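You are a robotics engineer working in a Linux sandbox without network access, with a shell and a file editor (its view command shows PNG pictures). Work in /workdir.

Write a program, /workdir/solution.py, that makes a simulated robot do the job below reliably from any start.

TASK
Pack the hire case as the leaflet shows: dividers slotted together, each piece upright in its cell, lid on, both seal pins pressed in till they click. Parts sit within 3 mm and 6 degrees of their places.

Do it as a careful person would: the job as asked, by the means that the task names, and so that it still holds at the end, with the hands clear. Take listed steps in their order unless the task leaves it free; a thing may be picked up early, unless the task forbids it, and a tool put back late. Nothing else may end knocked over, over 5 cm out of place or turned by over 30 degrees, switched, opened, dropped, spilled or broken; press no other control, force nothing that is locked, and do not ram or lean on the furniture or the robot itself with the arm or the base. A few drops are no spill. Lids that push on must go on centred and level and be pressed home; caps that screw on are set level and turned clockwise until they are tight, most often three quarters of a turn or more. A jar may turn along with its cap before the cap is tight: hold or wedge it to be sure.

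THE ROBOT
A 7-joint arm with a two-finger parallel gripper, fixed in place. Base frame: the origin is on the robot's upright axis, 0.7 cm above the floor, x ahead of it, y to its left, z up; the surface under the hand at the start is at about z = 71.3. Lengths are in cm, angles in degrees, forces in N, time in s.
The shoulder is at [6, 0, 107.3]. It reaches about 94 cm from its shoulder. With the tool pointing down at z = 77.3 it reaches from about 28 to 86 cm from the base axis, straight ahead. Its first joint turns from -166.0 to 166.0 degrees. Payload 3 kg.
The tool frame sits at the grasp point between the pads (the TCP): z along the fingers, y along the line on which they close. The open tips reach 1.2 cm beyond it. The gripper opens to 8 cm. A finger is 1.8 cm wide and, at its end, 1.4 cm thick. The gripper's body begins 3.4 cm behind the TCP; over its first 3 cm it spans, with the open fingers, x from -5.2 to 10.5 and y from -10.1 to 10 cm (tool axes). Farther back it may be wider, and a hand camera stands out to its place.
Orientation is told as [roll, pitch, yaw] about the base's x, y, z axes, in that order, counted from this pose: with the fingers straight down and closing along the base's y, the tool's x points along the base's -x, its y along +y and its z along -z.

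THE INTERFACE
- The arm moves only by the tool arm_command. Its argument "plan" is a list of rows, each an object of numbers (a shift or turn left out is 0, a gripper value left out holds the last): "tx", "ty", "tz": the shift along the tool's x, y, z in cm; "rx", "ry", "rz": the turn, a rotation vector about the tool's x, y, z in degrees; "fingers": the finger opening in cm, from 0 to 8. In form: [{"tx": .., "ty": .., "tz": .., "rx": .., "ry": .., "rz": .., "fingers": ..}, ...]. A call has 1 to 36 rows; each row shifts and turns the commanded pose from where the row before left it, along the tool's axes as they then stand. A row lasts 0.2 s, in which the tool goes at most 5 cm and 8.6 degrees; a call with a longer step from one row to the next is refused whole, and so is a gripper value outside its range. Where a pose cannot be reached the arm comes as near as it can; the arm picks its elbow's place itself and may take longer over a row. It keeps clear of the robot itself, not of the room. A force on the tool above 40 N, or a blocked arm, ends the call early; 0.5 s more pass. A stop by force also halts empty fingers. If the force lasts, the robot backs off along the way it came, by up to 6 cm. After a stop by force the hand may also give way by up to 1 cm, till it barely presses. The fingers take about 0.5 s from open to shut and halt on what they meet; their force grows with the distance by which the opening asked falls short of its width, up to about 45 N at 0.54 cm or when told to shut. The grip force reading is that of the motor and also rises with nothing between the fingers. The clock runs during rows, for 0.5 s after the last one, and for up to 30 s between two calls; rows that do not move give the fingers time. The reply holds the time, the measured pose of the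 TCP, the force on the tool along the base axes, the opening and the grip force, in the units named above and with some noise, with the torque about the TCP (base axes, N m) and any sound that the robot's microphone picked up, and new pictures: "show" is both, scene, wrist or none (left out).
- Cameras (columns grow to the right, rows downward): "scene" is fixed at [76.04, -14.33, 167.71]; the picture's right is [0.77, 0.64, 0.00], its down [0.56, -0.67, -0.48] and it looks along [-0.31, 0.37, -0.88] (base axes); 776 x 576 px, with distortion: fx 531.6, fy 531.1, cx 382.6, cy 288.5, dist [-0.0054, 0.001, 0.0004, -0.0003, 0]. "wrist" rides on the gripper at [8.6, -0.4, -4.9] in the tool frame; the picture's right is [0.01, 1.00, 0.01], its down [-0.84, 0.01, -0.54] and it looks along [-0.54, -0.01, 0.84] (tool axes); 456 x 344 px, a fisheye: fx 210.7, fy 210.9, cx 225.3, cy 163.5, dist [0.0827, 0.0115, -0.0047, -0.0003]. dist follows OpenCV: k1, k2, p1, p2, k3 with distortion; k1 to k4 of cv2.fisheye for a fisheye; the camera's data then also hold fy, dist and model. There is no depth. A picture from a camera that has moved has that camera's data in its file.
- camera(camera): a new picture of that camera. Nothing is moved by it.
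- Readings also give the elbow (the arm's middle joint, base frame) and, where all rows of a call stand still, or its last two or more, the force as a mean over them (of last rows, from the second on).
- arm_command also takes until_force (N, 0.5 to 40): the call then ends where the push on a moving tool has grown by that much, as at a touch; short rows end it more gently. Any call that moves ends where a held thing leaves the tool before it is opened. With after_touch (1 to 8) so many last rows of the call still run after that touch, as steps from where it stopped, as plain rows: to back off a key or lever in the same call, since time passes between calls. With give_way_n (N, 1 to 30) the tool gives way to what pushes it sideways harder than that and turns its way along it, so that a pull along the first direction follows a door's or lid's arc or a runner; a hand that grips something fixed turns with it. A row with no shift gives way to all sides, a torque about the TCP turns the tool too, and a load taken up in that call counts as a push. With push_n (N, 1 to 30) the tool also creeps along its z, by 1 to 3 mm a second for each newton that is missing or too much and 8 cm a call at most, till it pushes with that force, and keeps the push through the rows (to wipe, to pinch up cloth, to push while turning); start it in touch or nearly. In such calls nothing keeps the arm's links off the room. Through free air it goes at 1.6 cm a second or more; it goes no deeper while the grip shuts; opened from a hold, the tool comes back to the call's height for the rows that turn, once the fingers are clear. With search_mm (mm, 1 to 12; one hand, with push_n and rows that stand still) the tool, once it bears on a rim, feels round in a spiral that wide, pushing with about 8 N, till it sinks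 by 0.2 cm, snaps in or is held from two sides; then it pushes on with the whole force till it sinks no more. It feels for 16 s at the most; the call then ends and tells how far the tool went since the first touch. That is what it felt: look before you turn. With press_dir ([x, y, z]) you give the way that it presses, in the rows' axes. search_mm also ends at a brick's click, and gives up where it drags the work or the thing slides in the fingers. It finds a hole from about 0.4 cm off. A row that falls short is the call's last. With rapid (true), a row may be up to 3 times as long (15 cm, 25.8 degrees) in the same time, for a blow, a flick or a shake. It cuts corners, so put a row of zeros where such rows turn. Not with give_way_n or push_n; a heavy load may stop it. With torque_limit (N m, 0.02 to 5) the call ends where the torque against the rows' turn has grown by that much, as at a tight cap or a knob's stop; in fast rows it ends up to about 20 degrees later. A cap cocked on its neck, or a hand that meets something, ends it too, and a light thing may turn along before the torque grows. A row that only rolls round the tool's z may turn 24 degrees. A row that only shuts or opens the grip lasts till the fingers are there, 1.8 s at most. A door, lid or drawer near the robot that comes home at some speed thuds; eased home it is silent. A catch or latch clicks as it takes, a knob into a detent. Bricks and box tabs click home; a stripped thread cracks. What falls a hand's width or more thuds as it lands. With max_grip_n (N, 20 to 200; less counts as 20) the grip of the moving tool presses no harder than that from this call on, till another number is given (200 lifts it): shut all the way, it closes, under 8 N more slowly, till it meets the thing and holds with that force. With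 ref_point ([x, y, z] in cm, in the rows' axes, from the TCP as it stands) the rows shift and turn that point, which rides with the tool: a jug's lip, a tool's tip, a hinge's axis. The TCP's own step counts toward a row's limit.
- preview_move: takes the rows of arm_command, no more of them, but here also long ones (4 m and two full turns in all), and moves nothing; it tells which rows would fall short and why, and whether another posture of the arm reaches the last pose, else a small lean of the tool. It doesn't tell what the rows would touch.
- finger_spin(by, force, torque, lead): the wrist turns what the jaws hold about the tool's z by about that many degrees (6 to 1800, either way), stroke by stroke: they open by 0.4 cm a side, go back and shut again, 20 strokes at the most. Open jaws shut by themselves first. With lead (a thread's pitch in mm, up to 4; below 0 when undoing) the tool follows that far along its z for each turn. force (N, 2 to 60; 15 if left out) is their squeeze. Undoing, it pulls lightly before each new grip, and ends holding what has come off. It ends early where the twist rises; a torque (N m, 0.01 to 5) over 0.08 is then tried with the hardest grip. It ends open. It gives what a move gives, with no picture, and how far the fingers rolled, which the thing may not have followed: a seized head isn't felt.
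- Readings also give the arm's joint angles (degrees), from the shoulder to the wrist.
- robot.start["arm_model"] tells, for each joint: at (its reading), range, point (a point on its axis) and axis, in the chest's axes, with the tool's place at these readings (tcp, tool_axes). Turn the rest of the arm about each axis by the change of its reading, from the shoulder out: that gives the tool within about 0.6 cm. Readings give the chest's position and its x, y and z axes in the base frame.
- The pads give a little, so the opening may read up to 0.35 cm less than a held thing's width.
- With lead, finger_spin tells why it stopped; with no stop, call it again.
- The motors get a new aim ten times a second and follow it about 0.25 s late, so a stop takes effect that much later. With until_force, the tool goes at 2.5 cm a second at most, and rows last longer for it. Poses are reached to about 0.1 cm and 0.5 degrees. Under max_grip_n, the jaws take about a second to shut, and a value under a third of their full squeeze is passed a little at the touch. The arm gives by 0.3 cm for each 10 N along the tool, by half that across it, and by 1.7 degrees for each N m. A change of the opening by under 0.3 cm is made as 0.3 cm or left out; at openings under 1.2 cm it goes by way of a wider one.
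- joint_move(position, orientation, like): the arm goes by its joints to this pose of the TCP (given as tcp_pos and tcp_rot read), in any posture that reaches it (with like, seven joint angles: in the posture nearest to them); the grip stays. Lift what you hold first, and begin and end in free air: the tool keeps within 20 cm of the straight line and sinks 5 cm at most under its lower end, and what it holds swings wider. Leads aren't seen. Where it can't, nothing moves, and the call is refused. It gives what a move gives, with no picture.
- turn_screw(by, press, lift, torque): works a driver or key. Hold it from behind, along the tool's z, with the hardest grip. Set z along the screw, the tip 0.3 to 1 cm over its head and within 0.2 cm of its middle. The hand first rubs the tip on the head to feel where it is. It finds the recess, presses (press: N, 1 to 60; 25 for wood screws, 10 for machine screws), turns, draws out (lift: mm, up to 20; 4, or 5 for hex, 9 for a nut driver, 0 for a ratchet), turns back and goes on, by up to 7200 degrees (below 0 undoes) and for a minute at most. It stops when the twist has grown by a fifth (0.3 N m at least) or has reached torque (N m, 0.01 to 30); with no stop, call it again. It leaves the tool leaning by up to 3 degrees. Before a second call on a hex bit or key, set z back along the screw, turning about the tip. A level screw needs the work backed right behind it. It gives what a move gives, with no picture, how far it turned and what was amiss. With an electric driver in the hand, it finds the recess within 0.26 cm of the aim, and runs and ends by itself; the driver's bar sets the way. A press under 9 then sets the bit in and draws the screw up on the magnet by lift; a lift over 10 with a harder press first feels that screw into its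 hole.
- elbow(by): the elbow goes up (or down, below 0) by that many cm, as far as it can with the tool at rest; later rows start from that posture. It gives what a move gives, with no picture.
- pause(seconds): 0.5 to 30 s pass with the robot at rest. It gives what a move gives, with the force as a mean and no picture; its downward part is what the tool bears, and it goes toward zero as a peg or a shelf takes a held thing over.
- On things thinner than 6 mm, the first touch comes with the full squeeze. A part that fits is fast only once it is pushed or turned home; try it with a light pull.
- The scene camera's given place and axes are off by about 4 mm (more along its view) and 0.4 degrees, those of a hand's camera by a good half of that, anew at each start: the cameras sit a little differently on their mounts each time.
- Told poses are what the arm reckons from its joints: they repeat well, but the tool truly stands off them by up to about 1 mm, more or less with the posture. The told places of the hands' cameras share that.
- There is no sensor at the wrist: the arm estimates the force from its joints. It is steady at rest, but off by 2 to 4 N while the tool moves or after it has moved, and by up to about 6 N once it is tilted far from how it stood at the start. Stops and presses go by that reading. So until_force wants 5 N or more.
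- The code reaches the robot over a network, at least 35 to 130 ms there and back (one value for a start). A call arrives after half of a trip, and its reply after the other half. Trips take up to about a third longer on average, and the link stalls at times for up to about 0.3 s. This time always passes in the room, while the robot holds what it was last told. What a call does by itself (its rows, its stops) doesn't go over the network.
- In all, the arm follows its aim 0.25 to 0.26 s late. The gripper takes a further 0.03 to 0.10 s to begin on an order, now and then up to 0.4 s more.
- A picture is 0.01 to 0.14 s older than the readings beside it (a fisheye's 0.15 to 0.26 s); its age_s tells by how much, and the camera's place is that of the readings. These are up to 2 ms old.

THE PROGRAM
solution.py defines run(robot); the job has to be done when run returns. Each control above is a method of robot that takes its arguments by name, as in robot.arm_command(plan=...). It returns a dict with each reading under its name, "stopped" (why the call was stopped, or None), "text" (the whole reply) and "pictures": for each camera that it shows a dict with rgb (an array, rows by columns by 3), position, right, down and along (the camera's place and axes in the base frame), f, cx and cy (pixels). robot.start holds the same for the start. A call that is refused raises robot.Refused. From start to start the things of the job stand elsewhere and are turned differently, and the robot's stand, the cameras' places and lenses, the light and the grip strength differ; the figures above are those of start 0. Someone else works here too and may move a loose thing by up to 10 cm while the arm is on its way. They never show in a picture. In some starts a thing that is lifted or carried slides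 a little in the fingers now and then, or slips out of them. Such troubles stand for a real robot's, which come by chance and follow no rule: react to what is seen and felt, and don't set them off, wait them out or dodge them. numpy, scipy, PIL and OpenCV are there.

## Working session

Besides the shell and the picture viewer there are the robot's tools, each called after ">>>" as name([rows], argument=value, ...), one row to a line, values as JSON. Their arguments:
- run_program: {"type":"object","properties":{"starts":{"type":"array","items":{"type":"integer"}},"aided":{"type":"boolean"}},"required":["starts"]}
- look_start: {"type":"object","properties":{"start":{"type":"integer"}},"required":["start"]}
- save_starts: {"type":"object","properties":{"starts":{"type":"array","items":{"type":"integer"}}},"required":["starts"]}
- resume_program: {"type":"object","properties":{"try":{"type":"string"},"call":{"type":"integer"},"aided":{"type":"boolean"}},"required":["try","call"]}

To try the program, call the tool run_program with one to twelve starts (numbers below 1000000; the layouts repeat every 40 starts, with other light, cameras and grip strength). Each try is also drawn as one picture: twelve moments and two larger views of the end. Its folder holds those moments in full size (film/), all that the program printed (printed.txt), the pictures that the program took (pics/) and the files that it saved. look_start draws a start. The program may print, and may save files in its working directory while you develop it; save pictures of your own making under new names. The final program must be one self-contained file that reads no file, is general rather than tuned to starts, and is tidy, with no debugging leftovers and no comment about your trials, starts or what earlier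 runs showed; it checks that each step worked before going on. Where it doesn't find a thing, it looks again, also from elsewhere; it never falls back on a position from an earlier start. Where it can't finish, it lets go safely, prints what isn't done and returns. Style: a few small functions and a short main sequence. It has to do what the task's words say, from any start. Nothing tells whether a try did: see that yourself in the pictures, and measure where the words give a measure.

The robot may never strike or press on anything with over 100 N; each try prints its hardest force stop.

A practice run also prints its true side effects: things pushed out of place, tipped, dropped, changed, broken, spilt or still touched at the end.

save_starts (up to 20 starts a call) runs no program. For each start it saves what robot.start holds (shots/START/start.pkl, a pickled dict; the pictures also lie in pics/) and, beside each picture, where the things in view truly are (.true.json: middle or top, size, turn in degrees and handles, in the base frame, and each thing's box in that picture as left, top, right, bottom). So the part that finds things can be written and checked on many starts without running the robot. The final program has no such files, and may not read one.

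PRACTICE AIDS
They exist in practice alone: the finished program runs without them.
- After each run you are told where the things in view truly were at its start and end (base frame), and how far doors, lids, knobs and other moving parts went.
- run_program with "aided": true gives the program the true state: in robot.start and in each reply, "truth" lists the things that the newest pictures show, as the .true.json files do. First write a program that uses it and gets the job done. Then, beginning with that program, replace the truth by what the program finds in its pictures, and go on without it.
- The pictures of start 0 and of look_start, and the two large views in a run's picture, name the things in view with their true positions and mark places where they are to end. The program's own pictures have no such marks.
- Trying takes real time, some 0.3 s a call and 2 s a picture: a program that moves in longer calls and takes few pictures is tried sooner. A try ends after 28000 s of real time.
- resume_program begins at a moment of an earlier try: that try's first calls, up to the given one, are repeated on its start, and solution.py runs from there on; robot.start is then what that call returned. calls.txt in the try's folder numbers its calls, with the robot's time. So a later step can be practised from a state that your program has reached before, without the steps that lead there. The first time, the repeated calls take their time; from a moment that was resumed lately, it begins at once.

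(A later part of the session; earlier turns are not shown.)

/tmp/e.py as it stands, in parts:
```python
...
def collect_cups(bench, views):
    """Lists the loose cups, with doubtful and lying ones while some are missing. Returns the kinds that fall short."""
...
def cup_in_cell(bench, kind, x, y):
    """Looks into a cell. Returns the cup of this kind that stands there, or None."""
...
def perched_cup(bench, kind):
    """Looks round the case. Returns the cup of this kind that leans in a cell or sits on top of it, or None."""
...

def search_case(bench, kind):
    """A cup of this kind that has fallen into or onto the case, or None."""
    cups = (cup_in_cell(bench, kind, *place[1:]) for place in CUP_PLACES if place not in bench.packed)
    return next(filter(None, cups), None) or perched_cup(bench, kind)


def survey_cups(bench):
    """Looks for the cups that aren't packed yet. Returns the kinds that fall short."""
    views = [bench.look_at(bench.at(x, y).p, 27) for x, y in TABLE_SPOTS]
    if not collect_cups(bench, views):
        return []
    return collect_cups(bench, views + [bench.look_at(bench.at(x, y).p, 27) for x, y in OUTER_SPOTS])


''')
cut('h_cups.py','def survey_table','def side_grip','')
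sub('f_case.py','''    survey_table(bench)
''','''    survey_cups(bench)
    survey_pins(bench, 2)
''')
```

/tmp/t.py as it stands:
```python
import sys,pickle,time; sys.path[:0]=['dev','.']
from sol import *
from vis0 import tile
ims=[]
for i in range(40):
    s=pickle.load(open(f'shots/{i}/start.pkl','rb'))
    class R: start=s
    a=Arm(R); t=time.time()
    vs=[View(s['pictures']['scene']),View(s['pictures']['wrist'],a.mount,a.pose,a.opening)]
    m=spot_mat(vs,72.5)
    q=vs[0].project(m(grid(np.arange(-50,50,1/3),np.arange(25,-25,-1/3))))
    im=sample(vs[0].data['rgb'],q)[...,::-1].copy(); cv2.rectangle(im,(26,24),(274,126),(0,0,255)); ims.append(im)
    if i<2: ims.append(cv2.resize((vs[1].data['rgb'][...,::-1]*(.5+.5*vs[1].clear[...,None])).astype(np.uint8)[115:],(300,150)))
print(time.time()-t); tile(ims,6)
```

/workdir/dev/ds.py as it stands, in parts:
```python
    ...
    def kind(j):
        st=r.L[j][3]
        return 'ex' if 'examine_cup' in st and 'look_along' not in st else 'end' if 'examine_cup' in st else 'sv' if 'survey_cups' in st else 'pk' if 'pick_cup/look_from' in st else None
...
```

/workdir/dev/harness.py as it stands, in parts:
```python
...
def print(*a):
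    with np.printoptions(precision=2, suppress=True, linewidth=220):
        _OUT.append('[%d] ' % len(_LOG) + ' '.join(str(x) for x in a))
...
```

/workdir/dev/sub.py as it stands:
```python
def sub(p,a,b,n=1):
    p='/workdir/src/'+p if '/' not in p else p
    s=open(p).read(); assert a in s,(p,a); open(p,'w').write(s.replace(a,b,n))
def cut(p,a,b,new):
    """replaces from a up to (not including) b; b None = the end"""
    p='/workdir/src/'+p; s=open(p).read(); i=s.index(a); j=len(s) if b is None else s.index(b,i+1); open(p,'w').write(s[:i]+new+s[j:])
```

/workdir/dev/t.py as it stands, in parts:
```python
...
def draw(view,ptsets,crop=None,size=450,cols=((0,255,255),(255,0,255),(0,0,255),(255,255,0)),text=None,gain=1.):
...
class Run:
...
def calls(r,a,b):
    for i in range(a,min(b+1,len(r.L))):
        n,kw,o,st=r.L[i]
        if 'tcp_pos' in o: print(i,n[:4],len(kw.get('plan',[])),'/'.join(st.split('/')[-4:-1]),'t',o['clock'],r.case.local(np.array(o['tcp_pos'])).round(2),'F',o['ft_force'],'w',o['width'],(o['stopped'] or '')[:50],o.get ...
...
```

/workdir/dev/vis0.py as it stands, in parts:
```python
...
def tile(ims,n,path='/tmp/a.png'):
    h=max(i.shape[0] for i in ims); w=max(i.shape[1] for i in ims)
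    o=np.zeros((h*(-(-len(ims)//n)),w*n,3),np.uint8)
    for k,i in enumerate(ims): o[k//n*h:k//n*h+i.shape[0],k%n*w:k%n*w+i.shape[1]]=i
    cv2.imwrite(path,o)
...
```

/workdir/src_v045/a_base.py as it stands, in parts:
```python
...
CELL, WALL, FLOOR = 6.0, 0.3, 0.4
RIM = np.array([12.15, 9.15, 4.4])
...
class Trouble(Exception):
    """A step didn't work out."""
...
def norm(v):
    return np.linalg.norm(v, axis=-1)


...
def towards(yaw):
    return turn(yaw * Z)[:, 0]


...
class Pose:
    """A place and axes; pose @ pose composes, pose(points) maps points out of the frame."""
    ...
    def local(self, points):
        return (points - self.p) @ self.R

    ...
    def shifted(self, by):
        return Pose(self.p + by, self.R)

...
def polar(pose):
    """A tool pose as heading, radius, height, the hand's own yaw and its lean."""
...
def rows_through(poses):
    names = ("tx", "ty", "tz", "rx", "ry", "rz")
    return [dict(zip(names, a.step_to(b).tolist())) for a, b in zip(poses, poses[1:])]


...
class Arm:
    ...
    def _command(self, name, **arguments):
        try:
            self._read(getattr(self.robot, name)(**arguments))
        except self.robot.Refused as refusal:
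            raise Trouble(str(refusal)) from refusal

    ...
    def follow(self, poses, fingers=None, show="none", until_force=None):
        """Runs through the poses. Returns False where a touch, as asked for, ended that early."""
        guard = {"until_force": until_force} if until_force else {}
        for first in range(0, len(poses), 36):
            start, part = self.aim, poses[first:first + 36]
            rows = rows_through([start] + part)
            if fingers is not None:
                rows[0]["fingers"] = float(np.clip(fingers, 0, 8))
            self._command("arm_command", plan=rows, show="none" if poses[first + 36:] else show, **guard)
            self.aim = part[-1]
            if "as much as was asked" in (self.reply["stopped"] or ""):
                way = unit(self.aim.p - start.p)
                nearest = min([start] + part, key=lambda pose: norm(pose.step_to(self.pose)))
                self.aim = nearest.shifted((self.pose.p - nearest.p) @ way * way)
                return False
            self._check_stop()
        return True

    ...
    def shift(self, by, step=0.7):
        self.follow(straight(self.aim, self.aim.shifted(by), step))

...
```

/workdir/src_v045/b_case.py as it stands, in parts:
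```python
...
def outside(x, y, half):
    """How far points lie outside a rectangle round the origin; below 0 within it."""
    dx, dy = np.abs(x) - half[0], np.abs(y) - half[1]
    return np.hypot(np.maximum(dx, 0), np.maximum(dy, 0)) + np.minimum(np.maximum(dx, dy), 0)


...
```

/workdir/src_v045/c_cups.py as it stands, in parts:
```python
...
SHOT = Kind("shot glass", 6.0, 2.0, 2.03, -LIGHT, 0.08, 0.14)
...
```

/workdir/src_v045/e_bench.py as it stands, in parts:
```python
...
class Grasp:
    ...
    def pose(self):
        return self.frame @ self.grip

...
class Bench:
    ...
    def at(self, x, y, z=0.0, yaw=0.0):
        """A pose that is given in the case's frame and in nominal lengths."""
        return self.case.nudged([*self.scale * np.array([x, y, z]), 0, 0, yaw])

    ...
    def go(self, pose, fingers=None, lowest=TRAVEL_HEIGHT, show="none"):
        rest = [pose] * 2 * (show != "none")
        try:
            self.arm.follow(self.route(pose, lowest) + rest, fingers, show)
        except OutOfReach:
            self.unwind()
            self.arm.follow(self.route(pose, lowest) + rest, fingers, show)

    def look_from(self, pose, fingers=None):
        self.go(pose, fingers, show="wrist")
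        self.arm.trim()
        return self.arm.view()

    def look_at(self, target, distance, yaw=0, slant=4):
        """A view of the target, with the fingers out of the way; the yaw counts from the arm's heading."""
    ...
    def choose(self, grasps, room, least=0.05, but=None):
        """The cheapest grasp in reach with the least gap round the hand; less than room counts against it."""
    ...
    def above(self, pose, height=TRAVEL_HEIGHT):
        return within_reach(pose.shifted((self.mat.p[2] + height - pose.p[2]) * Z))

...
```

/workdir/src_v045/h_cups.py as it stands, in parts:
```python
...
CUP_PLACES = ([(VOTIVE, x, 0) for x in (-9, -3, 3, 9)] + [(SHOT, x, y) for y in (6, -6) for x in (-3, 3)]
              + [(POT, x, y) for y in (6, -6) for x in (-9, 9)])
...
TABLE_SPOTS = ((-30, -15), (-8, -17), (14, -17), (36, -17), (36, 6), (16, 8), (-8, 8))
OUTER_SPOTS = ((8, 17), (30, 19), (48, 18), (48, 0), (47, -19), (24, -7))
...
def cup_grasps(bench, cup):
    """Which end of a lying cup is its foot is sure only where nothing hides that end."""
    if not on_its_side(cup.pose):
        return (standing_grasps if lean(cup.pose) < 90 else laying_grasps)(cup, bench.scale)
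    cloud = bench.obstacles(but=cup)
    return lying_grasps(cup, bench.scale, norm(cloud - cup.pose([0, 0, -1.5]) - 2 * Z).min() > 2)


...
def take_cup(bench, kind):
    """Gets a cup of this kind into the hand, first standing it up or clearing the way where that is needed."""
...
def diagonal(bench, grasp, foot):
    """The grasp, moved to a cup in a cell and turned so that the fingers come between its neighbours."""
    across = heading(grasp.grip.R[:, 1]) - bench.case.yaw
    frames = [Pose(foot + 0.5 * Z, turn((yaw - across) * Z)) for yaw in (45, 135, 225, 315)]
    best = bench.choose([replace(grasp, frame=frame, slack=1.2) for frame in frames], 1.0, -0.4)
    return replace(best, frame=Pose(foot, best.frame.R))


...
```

```bash
cd /workdir && python3 - <<'EOF'
s=open('/tmp/e.py').read()
i=s.index("def search_case(bench, kind):")
s=s[:i]+'''def search_case(bench, kind):
    """A cup of this kind that has fallen into or onto the case, or None. Clear glass shows only upright in a cell."""
    cups = (cup_in_cell(bench, kind, *place[1:]) for place in CUP_PLACES if place not in bench.packed)
    return next(filter(None, cups), None) or (None if kind is SHOT else perched_cup(bench, kind))


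def survey_cups(bench):
    """Looks over the mat and, while cups are missing, round it and in the case."""
    views = []
    for spots in (TABLE_SPOTS, OUTER_SPOTS):
        views += [bench.look_at(bench.at(x, y).p, 27) for x, y in spots]
        if not (short := collect_cups(bench, views)):
            return
    bench.cups += [cup for kind in short if (cup := search_case(bench, kind))]


\'\'\')
cut('h_cups.py',"        view = bench.look_at(bench.at(x, y, kind.height).p, 17, polar(bench.arm.aim)[3], 0)\\n        bench.track_case","        bench.go(grasp.pose.shifted(4",\'\'\'        if not (cup := cup_in_cell(bench, kind, x, y)):
            return False
        bench.packed.add((kind, x, y))
        middle = bench.at(x, y, FLOOR).p
        if norm(cup.pose.p - middle) < tolerance:
            return True
        grasp = diagonal(bench, next(cup_grasps(bench, cup)), cup.pose.p)
\'\'\')
sub('h_cups.py','Pose(cell.p, grasp.frame.R)','Pose(middle, grasp.frame.R)')
sub('h_cups.py',\'\'\'    with suppress(NoRoom):
        return bench.choose([grasp for cup in wanted\'\'\',\'\'\'    if fallen := [cup for cup in wanted if is_over_case(bench, cup)]:
        return bench.choose(cup_grasps(bench, fallen[0]), 1.2, -0.3)
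    with suppress(NoRoom):
        return bench.choose([grasp for cup in wanted\'\'\')
'''
open('/tmp/e.py','w').write(s)
EOF
python3 /tmp/e.py; grep -n "but=" src/*.py | cut -c1-170; sed -n '/^def choose_cup/,/^def take_cup/p' src/h_cups.py
```

```text
src/e_bench.py:95:    def obstacles(self, but=None):
src/e_bench.py:179:    def choose(self, grasps, room, least=0.05, but=None):
src/g_dividers.py:79:    others = frame.local(bench.obstacles(but=divider))
src/g_dividers.py:98:    cloud, stroke = bench.obstacles(but=divider), (distance + 1.4) * way
src/g_dividers.py:101:    push = bench.choose(pushes, 0.3, -0.2, but=divider)
src/h_cups.py:137:    cloud = bench.obstacles(but=cup)
def choose_cup(bench, kind):
    """The handiest grasp of a cup of this kind or, where there is no room for any, of the nearest other cup."""
    if not any(cup.kind is kind for cup in bench.cups):
        survey_table(bench)
    wanted = [cup for cup in bench.cups if cup.kind is kind]
    if not wanted:
        raise Trouble(f"no {kind.name} is to be seen")
    if fallen := [cup for cup in wanted if is_over_case(bench, cup)]:
        return bench.choose(cup_grasps(bench, fallen[0]), 1.2, -0.3)
    with suppress(NoRoom):
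        return bench.choose([grasp for cup in wanted for grasp in cup_grasps(bench, cup)], 1.2)
    others = {cup: min(apart(cup.pose, one.pose) for one in wanted) for cup in bench.cups if cup not in wanted}
    return bench.choose([replace(grasp, cost=grasp.cost + distance / 2)
                         for cup, distance in others.items() if distance < 16 for grasp in cup_grasps(bench, cup)], 1.2)


def pick_cup(bench, grasp):
    """Closes on a cup after a look whether it is still there."""
    kind = grasp.thing.kind
    view = bench.look_from(bench.above(grasp.pose, 13), fingers=grasp.opening)
    if kind is SHOT and not on_its_side(grasp.frame):
        fit = fit_glass([view], lambda steps: grasp.frame.shifted(flat(steps)), bench.scale)
    else:
        level = (0, 0.3, 0.3) if on_its_side(grasp.frame) else (0.3, 0.3)
        fit = refine([view], grasp.frame, cup_model(kind, bench.scale), level, (5, 3, 2))
    print(kind.name, bench.case.local(grasp.frame.p), round(lean(grasp.frame)), "grasp", polar(grasp.pose)[[1, 3, 4, 5]].round(), grasp.slack, "relook", (fit.pose.p - grasp.frame.p)[:2], round(fit.support, 2))  #D
    if fit.support < 0.22 or norm(fit.pose.p - grasp.frame.p) > 0.7:
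        raise Trouble(f"the {kind.name} has moved")
    bench.take(replace(grasp, frame=fit.pose))
    bench.cups.remove(grasp.thing)
    bench.draw_in(kind.height if on_its_side(grasp.frame) else CUP_RADIUS)


def take_cup(bench, kind):
```

```bash
cd /workdir && python3 - <<'EOF'
exec(open('/workdir/dev/sub.py').read())
sub('h_cups.py','''    kind = grasp.thing.kind
    view = bench.look_from(bench.above(grasp.pose, 13), fingers=grasp.opening)''','''    kind, height = grasp.thing.kind, max(13, grasp.pose.p[2] + 7 - bench.mat.p[2])
    view = bench.look_from(bench.above(grasp.pose, height), fingers=grasp.opening)''')
EOF
cat > dev/inj_case2.py <<'EOF'


_bring_cup, _dropped = bring_cup, set()
def bring_cup(bench, kind, x, y):
    n = CUP_PLACES.index((kind, x, y))
    rng = np.random.default_rng(int(abs(bench.mat.p[0]) * 1e4) + n)
    if n in _dropped or n not in (1, 3, 5, 8, 10):
        return _bring_cup(bench, kind, x, y)
    _dropped.add(n)
    take_cup(bench, kind)
    a, b, speed = rng.uniform(-9, 9), rng.uniform(-7, 5), rng.uniform(0.3, 2)
    if kind is SHOT:
        (_, a, b), speed = CUP_PLACES[rng.integers(6, 12)], 0.2
    over = bench.above(Pose(bench.at(a, b).p, bench.held.frame.R) @ bench.held.grip, 13)
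    way = towards(bench.case.yaw + rng.uniform(90, 180)) * speed
    bench.go(over.shifted(-1.5 * way))
    rows = rows_through([bench.arm.aim.shifted(k * way) for k in range(4)])
    rows[2]["fingers"] = 6.5
    bench.arm._command("arm_command", plan=rows); bench.arm.aim = bench.arm.pose
    print("DROP", kind.name, round(a, 1), round(b, 1))
    bench.held = None; bench.arm.shift(3 * Z)
    bench.look_at(bench.case([0, 0, 5]), 30, 0, 10)
    for t in bench.arm.reply["truth"]:
        c = np.array(t["centre"])
        if t["name"] == kind.name and all(norm(c - bench.at(a, b, 3.3).p) > 1 for _, a, b in bench.packed) and outside(*bench.case.local(c)[:2], RIM) < 3:
            print("TRUE", bench.case.local(c), t["tilt"])
    raise Trouble("let go for practice")
def close_case(bench): pass
def seal_case(bench): pass
EOF
dev/mk.sh dev/inj_case2.py dev/harness.py; python3 dev/final.py
```

```text
unused var differs {'zoom'}
unused var feature {'shown'}
2362 lines; over 120: 0 prints: 2
```

>>> run_program(starts=[80,82,84,87,114,119], aided=true)

```text
start 80: the program ran to its end; ended at 4383 s after 1235 calls; force stops 0; side effects: none; picture: runs/046_start80/film.png
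truly, at the start (base frame, cm): long divider middle [15.4, 44.8, 73.8], turned 135.0 degrees; long divider middle [17.2, 46.6, 73.8], turned 135.0 degrees; short divider middle [10.0, 39.5, 73.8], turned 135.0 degrees; short divider middle [12.3, 39.4, 73.8], turned 135.0 degrees; short divider middle [13.6, 43.1, 73.8], turned 135.0 degrees; shot glass middle [24.2, 20.6, 74.5], turned -178.0 degrees; shot glass middle [32.1, 12.3, 74.5], turned 31.0 degrees; shot glass middle [72.3, 13.3, 74.8], turned 153.0 degrees; shot glass middle [62.0, 34.0, 74.5], turned 35.0 degrees; votive glass middle [58.7, -12.7, 74.1], turned -154.0 degrees; votive glass middle [76.4, 5.2, 74.1], turned -153.0 degrees; votive glass middle [65.1, 25.0, 74.7], turned -31.0 degrees; votive glass middle [47.6, 8.6, 74.7], turned 37.0 degrees; sauce pot middle [51.0, -1.2, 74.6], turned 104.0 degrees; sauce pot middle [62.7, -6.5, 74.3], turned 108.0 degrees; sauce pot middle [59.1, 12.3, 74.6], turned 93.0 degrees
truly, at the end (base frame, cm): long divider middle [42.3, 29.8, 74.1], turned 134.0 degrees; long divider middle [46.5, 33.8, 74.1], turned 135.0 degrees; short divider middle [40.3, 35.9, 74.1], turned 44.0 degrees; short divider middle [48.4, 27.7, 74.1], turned 44.0 degrees; short divider middle [44.4, 31.8, 74.1], turned 44.0 degrees; shot glass middle [42.2, 25.7, 75.2], turned -162.0 degrees; shot glass middle [38.3, 29.7, 75.2], turned 45.0 degrees; shot glass middle [50.4, 33.9, 75.2], turned -159.0 degrees; shot glass middle [46.5, 38.0, 75.2], turned 49.0 degrees; votive glass middle [38.1, 38.1, 75.1], turned -96.0 degrees; votive glass middle [46.6, 29.8, 75.1], turned -117.0 degrees; votive glass middle [42.3, 34.0, 75.1], turned -22.0 degrees; votive glass middle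 [50.4, 25.7, 75.1], turned 96.0 degrees; sauce pot middle [54.5, 28.8, 75.0], turned 110.0 degrees; sauce pot middle [64.9, -15.3, 74.0], turned 97.0 degrees; sauce pot middle [42.5, 42.0, 75.0], turned 112.0 degrees
cpu 819 calls 1236 pics 700

start 82: the program ran to its end; ended at 3363 s after 953 calls; force stops 0; side effects: none; picture: runs/046_start82/film.png
truly, at the start (base frame, cm): long divider middle [17.8, 44.6, 74.3], turned 130.0 degrees; long divider middle [19.8, 46.3, 74.3], turned 130.0 degrees; short divider middle [13.6, 38.6, 74.3], turned 133.0 degrees; short divider middle [13.9, 41.3, 74.3], turned 130.0 degrees; short divider middle [15.8, 43.0, 74.3], turned 130.0 degrees; shot glass middle [44.8, 7.0, 75.3], turned -14.0 degrees; shot glass middle [59.5, 35.4, 75.0], turned -49.0 degrees; shot glass middle [67.1, 26.5, 75.0], turned -80.0 degrees; shot glass middle [69.3, 2.4, 75.3], turned 77.0 degrees; votive glass middle [45.6, -5.7, 75.0], turned -16.0 degrees; votive glass middle [61.6, 16.2, 75.2], turned -75.0 degrees; votive glass middle [37.6, 7.3, 75.2], turned -137.0 degrees; votive glass middle [76.3, -2.7, 74.7], turned 136.0 degrees; sauce pot middle [58.1, -16.2, 74.6], turned 156.0 degrees; sauce pot middle [61.0, 0.0, 75.1], turned 82.0 degrees; sauce pot middle [80.1, 10.8, 74.9], turned -31.0 degrees
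truly, at the end (base frame, cm): long divider middle [43.7, 27.1, 74.7], turned 130.0 degrees; long divider middle [48.3, 30.7, 74.7], turned 130.0 degrees; short divider middle [49.8, 24.3, 74.7], turned 38.0 degrees; short divider middle [42.1, 33.4, 74.7], turned 37.0 degrees; short divider middle [45.9, 28.9, 74.7], turned 38.0 degrees; shot glass middle [52.5, 30.5, 75.7], turned 31.0 degrees; shot glass middle [43.3, 22.7, 75.7], turned -24.0 degrees; shot glass middle [39.5, 27.3, 75.7], turned -55.0 degrees; shot glass middle [48.6, 35.0, 75.7], turned 117.0 degrees; votive glass middle [40.3, 35.7, 75.6], turned 39.0 degrees; votive glass middle [44.1, 31.2, 75.6], turned -35.0 degrees; votive glass middle [52.0, 22.1, 75.6], turned 91.0 degrees; votive glass middle [48.0, 27.0, 75.6], turned -120.0 degrees; sauce pot middle [58.1, -16.2, 74.6], turned 156.0 degrees; sauce pot middle [61.0, 0.0, 75.1], turned 82.0 degrees; sauce pot middle [47.5, 18.4, 77.2], turned 24.0 degrees
cpu 560 calls 954 pics 557

start 84: the program ran to its end; ended at 2462 s after 818 calls; force stops 0; side effects: none; picture: runs/046_start84/film.png
truly, at the start (base frame, cm): long divider middle [16.2, 61.5, 74.4], turned 137.0 degrees; long divider middle [18.7, 63.7, 74.4], turned 136.0 degrees; short divider middle [11.7, 56.4, 74.4], turned 136.0 degrees; short divider middle [13.5, 58.2, 74.4], turned 136.0 degrees; short divider middle [15.4, 58.9, 74.4], turned 136.0 degrees; shot glass middle [57.9, 13.0, 75.4], turned 19.0 degrees; shot glass middle [62.8, 6.5, 74.9], turned 54.0 degrees; shot glass middle [68.1, 31.7, 75.4], turned -29.0 degrees; shot glass middle [54.9, 61.0, 74.9], turned 2.0 degrees; votive glass middle [45.6, 23.6, 75.3],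 turned 108.0 degrees; votive glass middle [58.4, 26.9, 75.3], turned 11.0 degrees; votive glass middle [80.1, 36.8, 75.1], turned -59.0 degrees; votive glass middle [77.3, 21.0, 74.8], turned -164.0 degrees; sauce pot middle [51.6, 18.7, 75.3], turned 84.0 degrees; sauce pot middle [43.1, 32.4, 75.3], turned -112.0 degrees; sauce pot middle [63.8, 38.1, 75.3], turned -45.0 degrees
truly, at the end (base frame, cm): long divider middle [44.4, 47.3, 74.8], turned 136.0 degrees; long divider middle [48.4, 51.5, 74.8], turned 136.0 degrees; short divider middle [46.4, 49.4, 74.8], turned 46.0 degrees; short divider middle [42.1, 53.5, 74.8], turned 46.0 degrees; short divider middle [50.6, 45.4, 74.8], turned 47.0 degrees; shot glass middle [40.1, 47.2, 75.8], turned 21.0 degrees; shot glass middle [52.5, 51.6, 75.8], turned 101.0 degrees; shot glass middle [48.4, 55.6, 75.8], turned -13.0 degrees; shot glass middle [44.4, 43.2, 75.8], turned 8.0 degrees; votive glass middle [44.3, 51.6, 75.7], turned 109.0 degrees; votive glass middle [48.5, 47.5, 75.7], turned 22.0 degrees; votive glass middle [52.7, 43.4, 75.7], turned -177.0 degrees; votive glass middle [40.1, 55.5, 75.7], turned -133.0 degrees; sauce pot middle [36.0, 51.2, 75.6], turned 116.0 degrees; sauce pot middle [48.7, 39.1, 75.6], turned -55.0 degrees; sauce pot middle [56.8, 47.6, 75.6], turned -28.0 degrees
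cpu 270 calls 819 pics 389

start 87: the program ran to its end; ended at 2084 s after 699 calls; force stops 0; side effects: none; picture: runs/046_start87/film.png
truly, at the start (base frame, cm): long divider middle [21.1, 47.0, 73.7], turned 131.0 degrees; long divider middle [24.5, 47.5, 73.7], turned 138.0 degrees; short divider middle [14.5, 42.6, 73.7], turned 131.0 degrees; short divider middle [17.2, 43.6, 73.7], turned 131.0 degrees; short divider middle [17.8, 46.3, 73.7], turned 135.0 degrees; shot glass middle [58.9, -9.2, 74.8], turned 27.0 degrees; shot glass middle [39.0, 14.4, 74.8], turned -95.0 degrees; shot glass middle [63.7, 17.3, 74.8], turned -55.0 degrees; shot glass middle [73.6, 27.5, 74.5], turned -119.0 degrees; votive glass middle [69.5, 3.9, 74.7], turned -163.0 degrees; votive glass middle [82.8, 9.4, 74.7], turned -173.0 degrees; votive glass middle [50.1, 5.1, 74.7], turned -59.0 degrees; votive glass middle [76.9, 5.5, 74.7], turned -146.0 degrees; sauce pot middle [59.0, 6.6, 74.6], turned 38.0 degrees; sauce pot middle [71.3, -5.6, 74.3], turned 39.0 degrees; sauce pot middle [73.5, 16.2, 74.6], turned -69.0 degrees
truly, at the end (base frame, cm): long divider middle [52.4, 33.8, 74.1], turned 131.0 degrees; long divider middle [48.0, 29.7, 74.1], turned 131.0 degrees; short divider middle [50.2, 31.7, 74.1], turned 44.0 degrees; short divider middle [46.2, 36.3, 74.1], turned 44.0 degrees; short divider middle [54.2, 27.2, 74.1], turned 44.0 degrees; shot glass middle [52.7, 38.0, 75.2], turned 82.0 degrees; shot glass middle [56.7, 33.4, 75.2], turned -51.0 degrees; shot glass middle [47.7, 25.5, 75.2], turned -28.0 degrees; shot glass middle [43.6, 29.9, 75.2], turned -93.0 degrees; votive glass middle [44.2, 38.5, 75.1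], turned -122.0 degrees; votive glass middle [56.3, 24.9, 75.1], turned 64.0 degrees; votive glass middle [52.2, 29.4, 75.1], turned -17.0 degrees; votive glass middle [48.0, 34.1, 75.1], turned -149.0 degrees; sauce pot middle [39.7, 34.6, 75.0], turned 47.0 degrees; sauce pot middle [51.7, 20.8, 75.0], turned 154.0 degrees; sauce pot middle [48.8, 42.5, 75.0], turned -58.0 degrees
cpu 260 calls 700 pics 325

start 114: the program ran to its end; ended at 2360 s after 777 calls; force stops 0; side effects: none; picture: runs/046_start114/film.png
truly, at the start (base frame, cm): long divider middle [20.8, 56.4, 74.8], turned 141.0 degrees; long divider middle [22.4, 58.4, 74.8], turned 141.0 degrees; short divider middle [15.4, 48.9, 74.8], turned 141.0 degrees; short divider middle [17.5, 50.9, 74.8], turned 142.0 degrees; short divider middle [20.0, 52.5, 74.8], turned 141.0 degrees; shot glass middle [63.2, 25.0, 75.8], turned -69.0 degrees; shot glass middle [51.5, 26.1, 75.8], turned -159.0 degrees; shot glass middle [68.0, 30.5, 75.8], turned -160.0 degrees; shot glass middle [78.5, 42.9, 75.6], turned 73.0 degrees; votive glass middle [74.8, 6.7, 75.4], turned 26.0 degrees; votive glass middle [63.1, 11.4, 75.7], turned 179.0 degrees; votive glass middle [44.0, 27.9, 75.7], turned -2.0 degrees; votive glass middle [56.0, 17.9, 75.7], turned -136.0 degrees; sauce pot middle [81.2, 18.8, 75.7], turned 34.0 degrees; sauce pot middle [73.3, 19.8, 75.7], turned 37.0 degrees; sauce pot middle [87.4, 23.3, 75.4], turned 137.0 degrees
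truly, at the end (base frame, cm): long divider middle [54.0, 48.3, 75.2], turned 141.0 degrees; long divider middle [50.3, 43.6, 75.2], turned 141.0 degrees; short divider middle [52.1, 46.0, 75.2], turned 51.0 degrees; short divider middle [47.5, 49.7, 75.2], turned 51.0 degrees; short divider middle [56.8, 42.1, 75.2], turned 52.0 degrees; shot glass middle [58.3, 48.7, 76.2], turned -58.0 degrees; shot glass middle [53.6, 52.7, 76.2], turned -138.0 degrees; shot glass middle [46.0, 43.1, 76.2], turned -132.0 degrees; shot glass middle [50.6, 39.4, 76.2], turned 34.0 degrees; votive glass middle [54.5, 44.1, 76.1], turned 120.0 degrees; votive glass middle [45.1, 51.6, 76.1], turned -146.0 degrees; votive glass middle [49.4, 47.9, 76.1], turned -26.0 degrees; votive glass middle [59.2, 40.2, 76.1], turned 34.0 degrees; sauce pot middle [55.4, 35.6, 76.0], turned 110.0 degrees; sauce pot middle [48.9, 56.3, 76.0], turned 74.0 degrees; sauce pot middle [63.0, 44.9, 76.0], turned -157.0 degrees
cpu 271 calls 778 pics 358

start 119: the program ran to its end; ended at 1740 s after 519 calls; force stops 0; side effects: none; picture: runs/046_start119/film.png
truly, at the start (base frame, cm): long divider middle [5.5, 55.8, 73.8], turned 141.0 degrees; long divider middle [7.1, 57.8, 73.8], turned 141.0 degrees; short divider middle [0.6, 49.8, 73.8], turned 141.0 degrees; short divider middle [2.2, 51.8, 73.8], turned 141.0 degrees; short divider middle [3.9, 53.8, 73.8], turned 141.0 degrees; shot glass middle [67.3, 6.2, 74.3], turned 66.0 degrees; shot glass middle [31.6, 21.4, 74.7], turned 118.0 degrees; shot glass middle [70.9, 36.9, 74.6], turned -40.0 degrees; shot glass middle [77.2, 31.4, 74.6], turned 154.0 degrees; votive glass middle [69.2, 19.6, 74.2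], turned 19.0 degrees; votive glass middle [30.2, 34.2, 74.8], turned 126.0 degrees; votive glass middle [50.2, 14.8, 74.8], turned 77.0 degrees; votive glass middle [60.7, 44.1, 74.6], turned 4.0 degrees; sauce pot middle [59.8, 25.0, 74.7], turned -22.0 degrees; sauce pot middle [38.5, 15.5, 74.4], turned -125.0 degrees; sauce pot middle [61.9, 30.6, 74.7], turned 114.0 degrees
truly, at the end (base frame, cm): long divider middle [38.1, 48.4, 74.2], turned 142.0 degrees; long divider middle [34.5, 43.7, 74.2], turned 142.0 degrees; short divider middle [36.3, 46.1, 74.2], turned 52.0 degrees; short divider middle [31.7, 49.7, 74.2], turned 52.0 degrees; short divider middle [41.0, 42.4, 74.2], turned 52.0 degrees; shot glass middle [67.3, 6.2, 74.3], turned 66.0 degrees; shot glass middle [31.5, 21.4, 74.7], turned 118.0 degrees; shot glass middle [70.9, 36.9, 74.6], turned -40.0 degrees; shot glass middle [77.2, 31.4, 74.6], turned 154.0 degrees; votive glass middle [34.9, 49.3, 80.9], turned 60.0 degrees; votive glass middle [38.5, 44.3, 75.2], turned 148.0 degrees; votive glass middle [29.2, 51.6, 75.2], turned 114.0 degrees; votive glass middle [33.9, 48.0, 75.2], turned 11.0 degrees; sauce pot middle [59.8, 25.0, 74.7], turned -22.0 degrees; sauce pot middle [38.5, 15.5, 74.4], turned -125.0 degrees; sauce pot middle [61.9, 30.6, 74.7], turned 114.0 degrees
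cpu 356 calls 520 pics 332
```

```bash
cd /workdir && for d in runs/046_*; do echo "== $d"; grep -E "DROP|TRUE|perched|TROUBLE|Stopped|packed and" $d/out.txt | grep -v "let go for" | cut -c1-100 | awk '{k=$2 $3 $4; if(k!=p2 && k!=p1 || $2=="DROP" || $2=="TRUE") print; p2=p1; p1=k}' | head -24; done
```

```text
== runs/046_start114
[205] DROP votive glass -2.3 -4.6
[207] TRUE [-2.48 -6.26  5.15] 47
[236]   perched [-2.44 -6.11  5.22] 49 0.76 0.77
[318] DROP votive glass 5.2 -3.2
[320] TRUE [ 3.7  -6.48  5.05] 43
[347]   perched [ 3.86 -6.43  5.  ] 43 0.75 0.71
[437] DROP shot glass 3 -6
[439] TRUE [ 3.   -5.91  3.35] 0
[584] DROP sauce pot 1.9 4.5
[586] TRUE [-0.4   2.54  7.35] 56
[608]   perched [-0.32  2.43  7.54] 56 0.83 0.67
[687] DROP sauce pot -2.0 -1.4
[723]   perched [-2.1  -1.18  9.18] 1 0.82 0.62
[774] The case is packed and sealed.
== runs/046_start119
[205] DROP votive glass -4.3 -0.8
[207] TRUE [-2.34 -0.64  4.74] 44
[236]   perched [-2.37 -0.56  5.08] 50 0.66 0.62
[318] DROP votive glass -3.0 1.0
[320] TRUE [-3.07  1.78  8.94] 0
[347]   perched [-2.66  1.68  9.23] 6 0.43 0.45
[352] TROUBLE no votive glass is to be seen
[379]   perched [-2.73  1.64  9.14] 6 0.43 0.44
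[411]   perched [-2.64  1.57  9.2 ] 7 0.43 0.46
[443]   perched [-3.02  1.84  9.11] 1 0.42 0.41
[477]   perched [-2.64  1.56  9.21] 7 0.43 0.47
[509]   perched [-2.67  1.75  9.25] 6 0.43 0.47
[516] Stopped because no votive glass is to be seen. Not done: pieces, lid, seal pins.
== runs/046_start80
[235] DROP votive glass -0.7 -1.0
[237] TRUE [-3.16 -0.05  4.69] 49
[266]   perched [-3.22  0.3   4.8 ] 52 0.52 0.66
[276] TROUBLE the fingers missed
[307]   perched [-3.27  0.21  4.73] 51 0.55 0.67
[405] DROP votive glass 6.4 -6.3
[407] TRUE [ 2.19 -6.02  4.59] 45
[436]   perched [ 2.23 -5.91  4.9 ] 49 0.7 0.65
[445] TROUBLE something is in the hand's way
[472]   perched [ 2.12 -5.72  4.91] 49 0.7 0.7
[508]   perched [ 2.11 -5.66  4.92] 48 0.69 0.71
[544]   perched [ 2.13 -5.72  4.95] 49 0.69 0.69
[582]   perched [ 2.25 -5.81  4.94] 49 0.7 0.65
[618]   perched [ 2.15 -5.9   4.9 ] 49 0.68 0.65
[759] DROP shot glass 9 -6
[761] TRUE [ 8.74 -5.92  3.29] 0
[934] DROP sauce pot 9.0 3.5
[936] TRUE [9.3  4.96 3.09] 0
[958]   perched [8.76 5.03 5.25] 44 0.59 0.4
[979] TROUBLE the sauce pot has moved
[1000]   perched [8.87 5.08 5.22] 44 0.59 0.4
[1044]   perched [8.88 5.1  5.22] 44 0.6 0.37
[1085]   perched [8.8  5.22 5.17] 45 0.6 0.33
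[1126]   perched [8.8  5.14 5.36] 44 0.59 0.39
== runs/046_start82
[219] DROP votive glass 2.3 -2.4
[221] TRUE [2.32 0.26 4.87] 48
[250]   perched [2.44 0.3  5.11] 52 0.79 0.72
[258] TROUBLE a pose is out of reach
[287]   perched [2.4  0.34 5.06] 52 0.79 0.74
[297] TROUBLE stopped in row 4: the held thing left the tool; the commanded pose is now the measured
[328]   perched [2.38 0.29 5.1 ] 52 0.8 0.73
[442] DROP votive glass -3.2 -3.7
[444] TRUE [-2.92 -5.46  3.17] 0
[526] DROP shot glass 9 -6
[528] TRUE [ 8.85 -5.88  3.27] 0
[715] DROP sauce pot 5.2 -4.0
[717] TRUE [ 8.99 -5.56  4.77] 47
[748]   perched [ 9.07 -5.45  4.96] 48 0.82 0.78
[759] TROUBLE something is in the hand's way
[787]   perched [ 9.08 -5.45  4.96] 49 0.82 0.77
[827]   perched [ 9.02 -5.45  5.  ] 49 0.83 0.78
[868]   perched [ 9.05 -5.44  5.02] 48 0.83 0.78
[899]   perched [ 9.08 -5.4   4.98] 48 0.83 0.78
[938]   perched [ 9.05 -5.43  5.01] 48 0.83 0.8
[950] Stopped because something is in the hand's way. Not done: pieces, lid, seal pins.
== runs/046_start84
[235] TROUBLE stopped in row 7: the held thing left the tool; the commanded pose is now the measured
[311] DROP votive glass 2.1 -0.4
[313] TRUE [1.81 0.33 8.87] 0
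[340]   perched [2.26 0.31 9.11] 7 0.47 0.6
[355] TROUBLE the votive glass doesn't go into its cell
[388]   perched [2.21 0.46 9.08] 5 0.49 0.58
[459] DROP shot glass -3 -6
[461] TRUE [-3.   -6.1   3.27] 0
[534] TROUBLE the shot glass doesn't go into its cell
[605] DROP sauce pot -8.3 -1.6
[629]   perched [-8.07 -1.19  8.99] 3 0.85 0.8
[698] DROP sauce pot 1.3 -2.7
[700] TRUE [-0.86 -3.14  7.37] 39
[728]   perched [-0.83 -3.07  7.61] 41 0.85 0.79
[815] The case is packed and sealed.
== runs/046_start87
[202] DROP votive glass -5.9 -0.0
[204] TRUE [-7.21  0.57  9.17] 0
[233]   perched [-7.09  0.43  9.22] 3 0.63 0.59
[277] DROP votive glass 7.3 1.9
[279] TRUE [8.49 6.29 3.37] 0
[381] DROP shot glass 9 -6
[383] TRUE [ 9.09 -5.99  3.47] 0
[533] DROP sauce pot 4.3 0.9
[535] TRUE [4.13 1.08 9.07] 0
[557]   perched [3.96 1.02 9.11] 3 0.81 0.62
[612] DROP sauce pot 3.4 -0.6
[614] TRUE [ 2.68 -0.69  9.07] 0
[637]   perched [ 2.72 -0.64  9.12] 2 0.85 0.61
[696] The case is packed and sealed.
```

```bash
cd /workdir && p(){ awk -v a=$2 -v b=$3 '{n=substr($1,2)+0; if(n>=a&&n<=b) print}' runs/046_start$1/out.txt | grep -v "^\[[0-9]*\] cups\|pins" | cut -c1-150; echo; }; p 80 950 1000; p 80 266 277; p 80 436 446; p 80 618 640; p 82 748 760; p 82 250 300 | grep -v seen; p 84 340 357; p 84 520 540
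```

```text
[952]   seen [-0.15 -0.53] 0.22 0.3
[953]   seen [ 0.09 -0.2 ] 0.23 0.47
[954]   seen [0.44 0.51] 0.27 0.33
[955]   track [0.02 0.1  0.  ] 0.17 0.59
[955]   seen [ 0.57 -0.22] 0.29 0.33
[958]   perched [8.76 5.03 5.25] 44 0.59 0.4
[961] pin [ 12.02 -17.7    0.96] 154 90 0.98
[963] pin [  7.05 -14.34   0.96] 35 90 0.85
[965] sauce pot [24.2  -3.22  0.  ] 0 grasp [55. 47.  0. -0.] 2.6 relook [ 0.07 -0.06] 0.93
[974]   down [ 0.04 -0.07 -0.08] [-0.09  0.05  0.05] 4.06
[977]   track [-0.12 -0.04  0.  ] -0.02 0.86
[977]   seen [0.11 0.04] 1.0 0.97
[979] sauce pot [ 39.71 -13.6   -0.37] 11 grasp [58. 82.  8.  7.] 2.6 relook [ 0.17 -0.04] 0.01
[979] TROUBLE the sauce pot has moved
[981]   seen [-0.48  0.15] 0.23 0.41
[995]   seen [ 0.04 -0.29] 0.27 0.42
[996]   seen [0.47 0.55] 0.27 0.33
[997]   seen [-0.23  0.54] 0.25 0.42
[1000]   perched [8.87 5.08 5.22] 44 0.59 0.4

[266]   perched [-3.22  0.3   4.8 ] 52 0.52 0.66
[269] pin [  7.09 -14.12   0.96] 35 90 0.92
[271] pin [ 12.05 -17.52   1.05] 154 87 0.98
[273] votive glass [-0.85  0.48  2.97] 52 grasp [ 50. -86.  38.   1.] 2.6 relook [-0.04 -0.07] 0.58
[276] TROUBLE the fingers missed

[436]   perched [ 2.23 -5.91  4.9 ] 49 0.7 0.65
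[439] pin [  7.22 -14.3    0.96] 35 90 0.94
[441] pin [ 12.2  -17.67   0.96] 154 90 0.98
[443] votive glass [ 4.5  -5.96  2.94] 49 grasp [ 44. -83.  40.   6.] 1.0 relook [ 0.02 -0.12] 0.42
[445] TROUBLE something is in the hand's way

[618]   perched [ 2.15 -5.9   4.9 ] 49 0.68 0.65
[621] pin [ 12.09 -17.64   0.96] 154 90 0.96
[623] pin [  7.14 -14.25   0.96] 35 90 0.86
[625] votive glass [ 4.41 -5.97  2.93] 49 grasp [44. 97.  1.  1.] 1.0 relook [-0.03 -0.06] 0.65
[634]   aside [-27.81 -13.32   2.2 ] [ 82.  44.  74.  82. -40.   6.]
[639]   down [ 0.17  0.03 -0.02] [0.01 0.08 0.  ] 4.06

[748]   perched [ 9.07 -5.45  4.96] 48 0.82 0.78
[751]   unwound [27.1, -22.8, 11.1, 141.6, 5.0, 60.6, -4.2]
[753] pin [  0.85 -19.24   0.96] 112 91 0.89
[755] pin [-20.23 -22.77   0.31] 132 88 0.73
[757] sauce pot [ 6.83 -5.34  2.96] 48 grasp [ 46. 107. -24. -11.] 2.6 relook [-0.01 -0.14] 0.7
[759] TROUBLE something is in the hand's way

[250]   perched [2.44 0.3  5.11] 52 0.79 0.72
[253] pin [-20.17 -22.71   0.29] 131 83 0.8
[255] pin [  0.86 -19.23   1.01] 112 90 0.92
[257] votive glass [ 2.51 -2.05  3.25] 52 grasp [ 50. 190.   8. -37.] 1.0 relook [0.1  0.06] 0.59
[258] TROUBLE a pose is out of reach
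[260]   track [-0.01  0.12  0.  ] -0.04 0.98
[283]   track [-0.12  0.03  0.  ] -0.02 0.81
[287]   perched [2.4  0.34 5.06] 52 0.79 0.74
[290] pin [  0.81 -19.22   0.93] 112 91 0.95
[292] pin [-20.26 -22.68   0.26] 131 88 0.79
[294] votive glass [ 2.46 -2.02  3.2 ] 52 grasp [ 50.  10.   5. -18.] 1.0 relook [-0.06  0.07] 0.81
[297] TROUBLE stopped in row 4: the held thing left the tool; the commanded pose is now the measured one

[340]   perched [2.26 0.31 9.11] 7 0.47 0.6
[343] pin [ 10.47 -23.61   0.36] -164 91 0.88
[346] pin [ 4.54 19.07  0.37] 22 90 0.66
[348] votive glass [2.63 0.23 6.13] 7 grasp [64. 41. -7.  2.] 2.6 relook [ 0.01 -0.11] 0.49
[355]   down [0.06 0.11 3.52] [0.   0.1  0.01] 4.28
[355] TROUBLE the votive glass doesn't go into its cell

[522]   seen [ 0.01 -0.01] 1.0 0.81
[524] shot glass [-1.79 14.31 -0.6 ] 0 grasp [78. 24.  0. -0.] 2.6 relook [-0.05  0.23] 0.59
[528]   drawn in [-0.04 -1.41  0.6 ]
[534]   down [-0.03  0.08  5.74] [ 0.32  0.02 -0.05] 4.15
[534] TROUBLE the shot glass doesn't go into its cell
[538]   down [-0.04  0.08 -0.08] [0.15 0.17 0.1 ] 4.15
```

```bash
cd /workdir && cat > /tmp/v.py <<'EOF'
exec(open('/workdir/dev/td.py').read())
r=Run('046_start80'); calls(r,272,276); calls(r,441,445); print()
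ims=[draw(r.view(i),[],size=520,text=i) for i in [max(j for j in r.idx if j<k) for k in (275,444,953)]]
r=Run('046_start82'); calls(r,755,758); calls(r,293,297); print()
ims+=[draw(r.view(i),[],size=520,text=i) for i in [max(j for j in r.idx if j<k) for k in (758,)]]
r=Run('046_start84'); calls(r,343,355); print(); calls(r,524,534)
ims+=[draw(r.view(i),[],size=520,text=i) for i in [max(j for j in r.idx if j<k) for k in (362,541)]]
tile(ims,3)
EOF
rm -f /tmp/a.png; python3 /tmp/v.py | cut -c1-170
```

```text
272 arm_ 34 look_from/go/follow t 801.0 [-3.37  0.09 13.01] F [-0.5, -1.6, -1.9] w 6.88   P
273 arm_ 12 lower/feel/follow t 804.0 [-3.42  0.05  7.4 ] F [-0.7, -0.2, -0.5] w 6.88   
274 arm_ 7 lower/feel/follow t 806.1 [-3.42 -0.02  5.45] F [-0.7, -0.1, -0.3] w 6.88   
275 arm_ 12 close/close_on/grip t 838.2 [-3.34 -0.03  5.49] F [-1.4, -0.1, 0.7] w 5.77   
276 arm_ 4 let_go/release/grip t 840.1 [-3.35 -0.    5.36] F [-0.6, 0.0, -0.7] w 7.97   
442 arm_ 35 look_from/go/follow t 1394.3 [ 2.04 -5.89 13.01] F [0.2, -0.4, -1.3] w 5.27   P
443 arm_ 12 lower/feel/follow t 1397.4 [ 2.21 -5.98  7.49] F [-0.2, -1.8, 0.7] w 5.27   
444 arm_ 7 lower/feel/follow t 1398.6 [ 2.24 -5.93  7.4 ] F [-0.4, -1.2, 0.9] w 5.24 stopped in row 3: the force on the tool changed by  
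445 arm_ 4 let_go/go/follow t 1400.1 [ 2.17 -6.05 15.01] F [0.1, -0.9, -2.4] w 5.27   

756 arm_ 17 look_from/go/follow t 2450.4 [ 9.69 -5.81 13.07] F [-2.5, -1.0, -3.7] w 6.97   P
757 arm_ 11 lower/feel/follow t 2453.2 [ 9.8  -5.89  7.65] F [-2.2, -1.2, -3.2] w 6.97   
758 arm_ 7 lower/feel/follow t 2454.6 [ 9.76 -5.86  7.34] F [-2.6, -1.2, -2.0] w 6.97 stopped in row 4: the force on the tool changed by  
293 arm_ 26 look_from/go/follow t 892.4 [ 2.51  0.59 12.93] F [-1.3, -1.1, -0.4] w 5.38   P
294 arm_ 11 lower/feel/follow t 895.3 [2.41 0.63 7.72] F [-1.7, -0.2, -2.5] w 5.38   
295 arm_ 7 lower/feel/follow t 897.3 [2.38 0.57 5.71] F [-0.9, 0.4, 0.5] w 5.38   
296 arm_ 10 close/close_on/grip t 898.6 [2.38 0.57 5.72] F [-0.7, 0.6, 0.4] w 4.42 stopped in row 4: the held thing left the tool; th  
297 arm_ 4 let_go/release/grip t 900.5 [2.38 0.57 5.72] F [-0.8, 0.2, 0.5] w 5.41   

343 arm_ 19 look_from/go/follow t 975.0 [ 4.41 15.29 18.43] F [0.0, -1.8, -1.8] w 8.01   P
344 arm_ 10 look_from/go/follow t 977.7 [ 4.96 20.15 12.98] F [-0.3, -0.8, -2.7] w 8.01   P
345 arm_ 27 look_from/go/follow t 983.7 [ 3.32 17.33 10.91] F [-0.3, 1.8, -2.7] w 8.01   P
347 arm_ 18 look_from/go/follow t 988.6 [ 2.25  0.09 18.42] F [0.0, -1.4, -0.5] w 7.11   P
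348 arm_ 10 lower/feel/follow t 991.2 [ 2.27  0.03 13.34] F [-0.5, -0.6, -0.9] w 7.11   
349 arm_ 7 lower/feel/follow t 993.2 [ 2.27 -0.03 11.37] F [-1.6, -0.9, -1.3] w 7.11   
350 arm_ 12 close/close_on/grip t 996.4 [ 2.26 -0.03 11.38] F [-1.6, -0.9, -1.4] w 4.28   
351 arm_ 7 lift/feel/follow t 998.5 [ 2.29  0.02 14.4 ] F [0.2, 0.3, -0.6] w 4.28   
353 arm_ 4 bring_cup/go/follow t 1000.2 [ 8.98 -0.31 12.99] F [-0.2, 0.2, -2.3] w 4.28   
354 arm_ 10 lower/feel/follow t 1002.8 [ 8.96 -0.17  9.19] F [1.9, -0.5, -2.8] w 4.28 stopped in row 10: the force on the tool changed b  
355 arm_ 7 put_back/go/follow t 1004.8 [ 2.25  0.   11.99] F [-1.1, 0.4, -2.0] w 4.28   

524 arm_ 13 lower/feel/follow t 1579.2 [-1.78 14.18  6.73] F [-0.2, -0.2, -0.2] w 7.11   
525 arm_ 7 lower/feel/follow t 1581.3 [-1.72 14.36  4.76] F [0.2, 0.2, 0.5] w 7.11   
526 arm_ 12 close/close_on/grip t 1584.7 [-1.74 14.35  4.77] F [1.0, -1.0, 0.5] w 4.17   
528 arm_ 3 draw_in/feel/follow t 1586.2 [-1.73 14.36  6.17] F [-0.8, -0.6, -1.1] w 4.17   
529 arm_ 3 draw_in/feel/follow t 1587.4 [-1.84 12.9   6.18] F [0.2, -0.4, -0.3] w 4.17   
530 arm_ 7 lift/feel/follow t 1589.4 [-1.87 12.87  9.11] F [-1.0, -1.7, -2.7] w 4.17   
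532 arm_ 8 bring_cup/go/follow t 1591.8 [-2.7  -6.05 13.01] F [0.8, 0.3, -1.8] w 4.17   
533 arm_ 10 lower/feel/follow t 1593.4 [-2.72 -5.94 11.5 ] F [0.5, 0.6, 0.7] w 4.15 stopped in row 5: the force on the tool changed by  
534 arm_ 9 put_back/go/follow t 1595.8 [-1.83 12.92 12.02] F [0.3, -0.7, -2.5] w 4.15   
```

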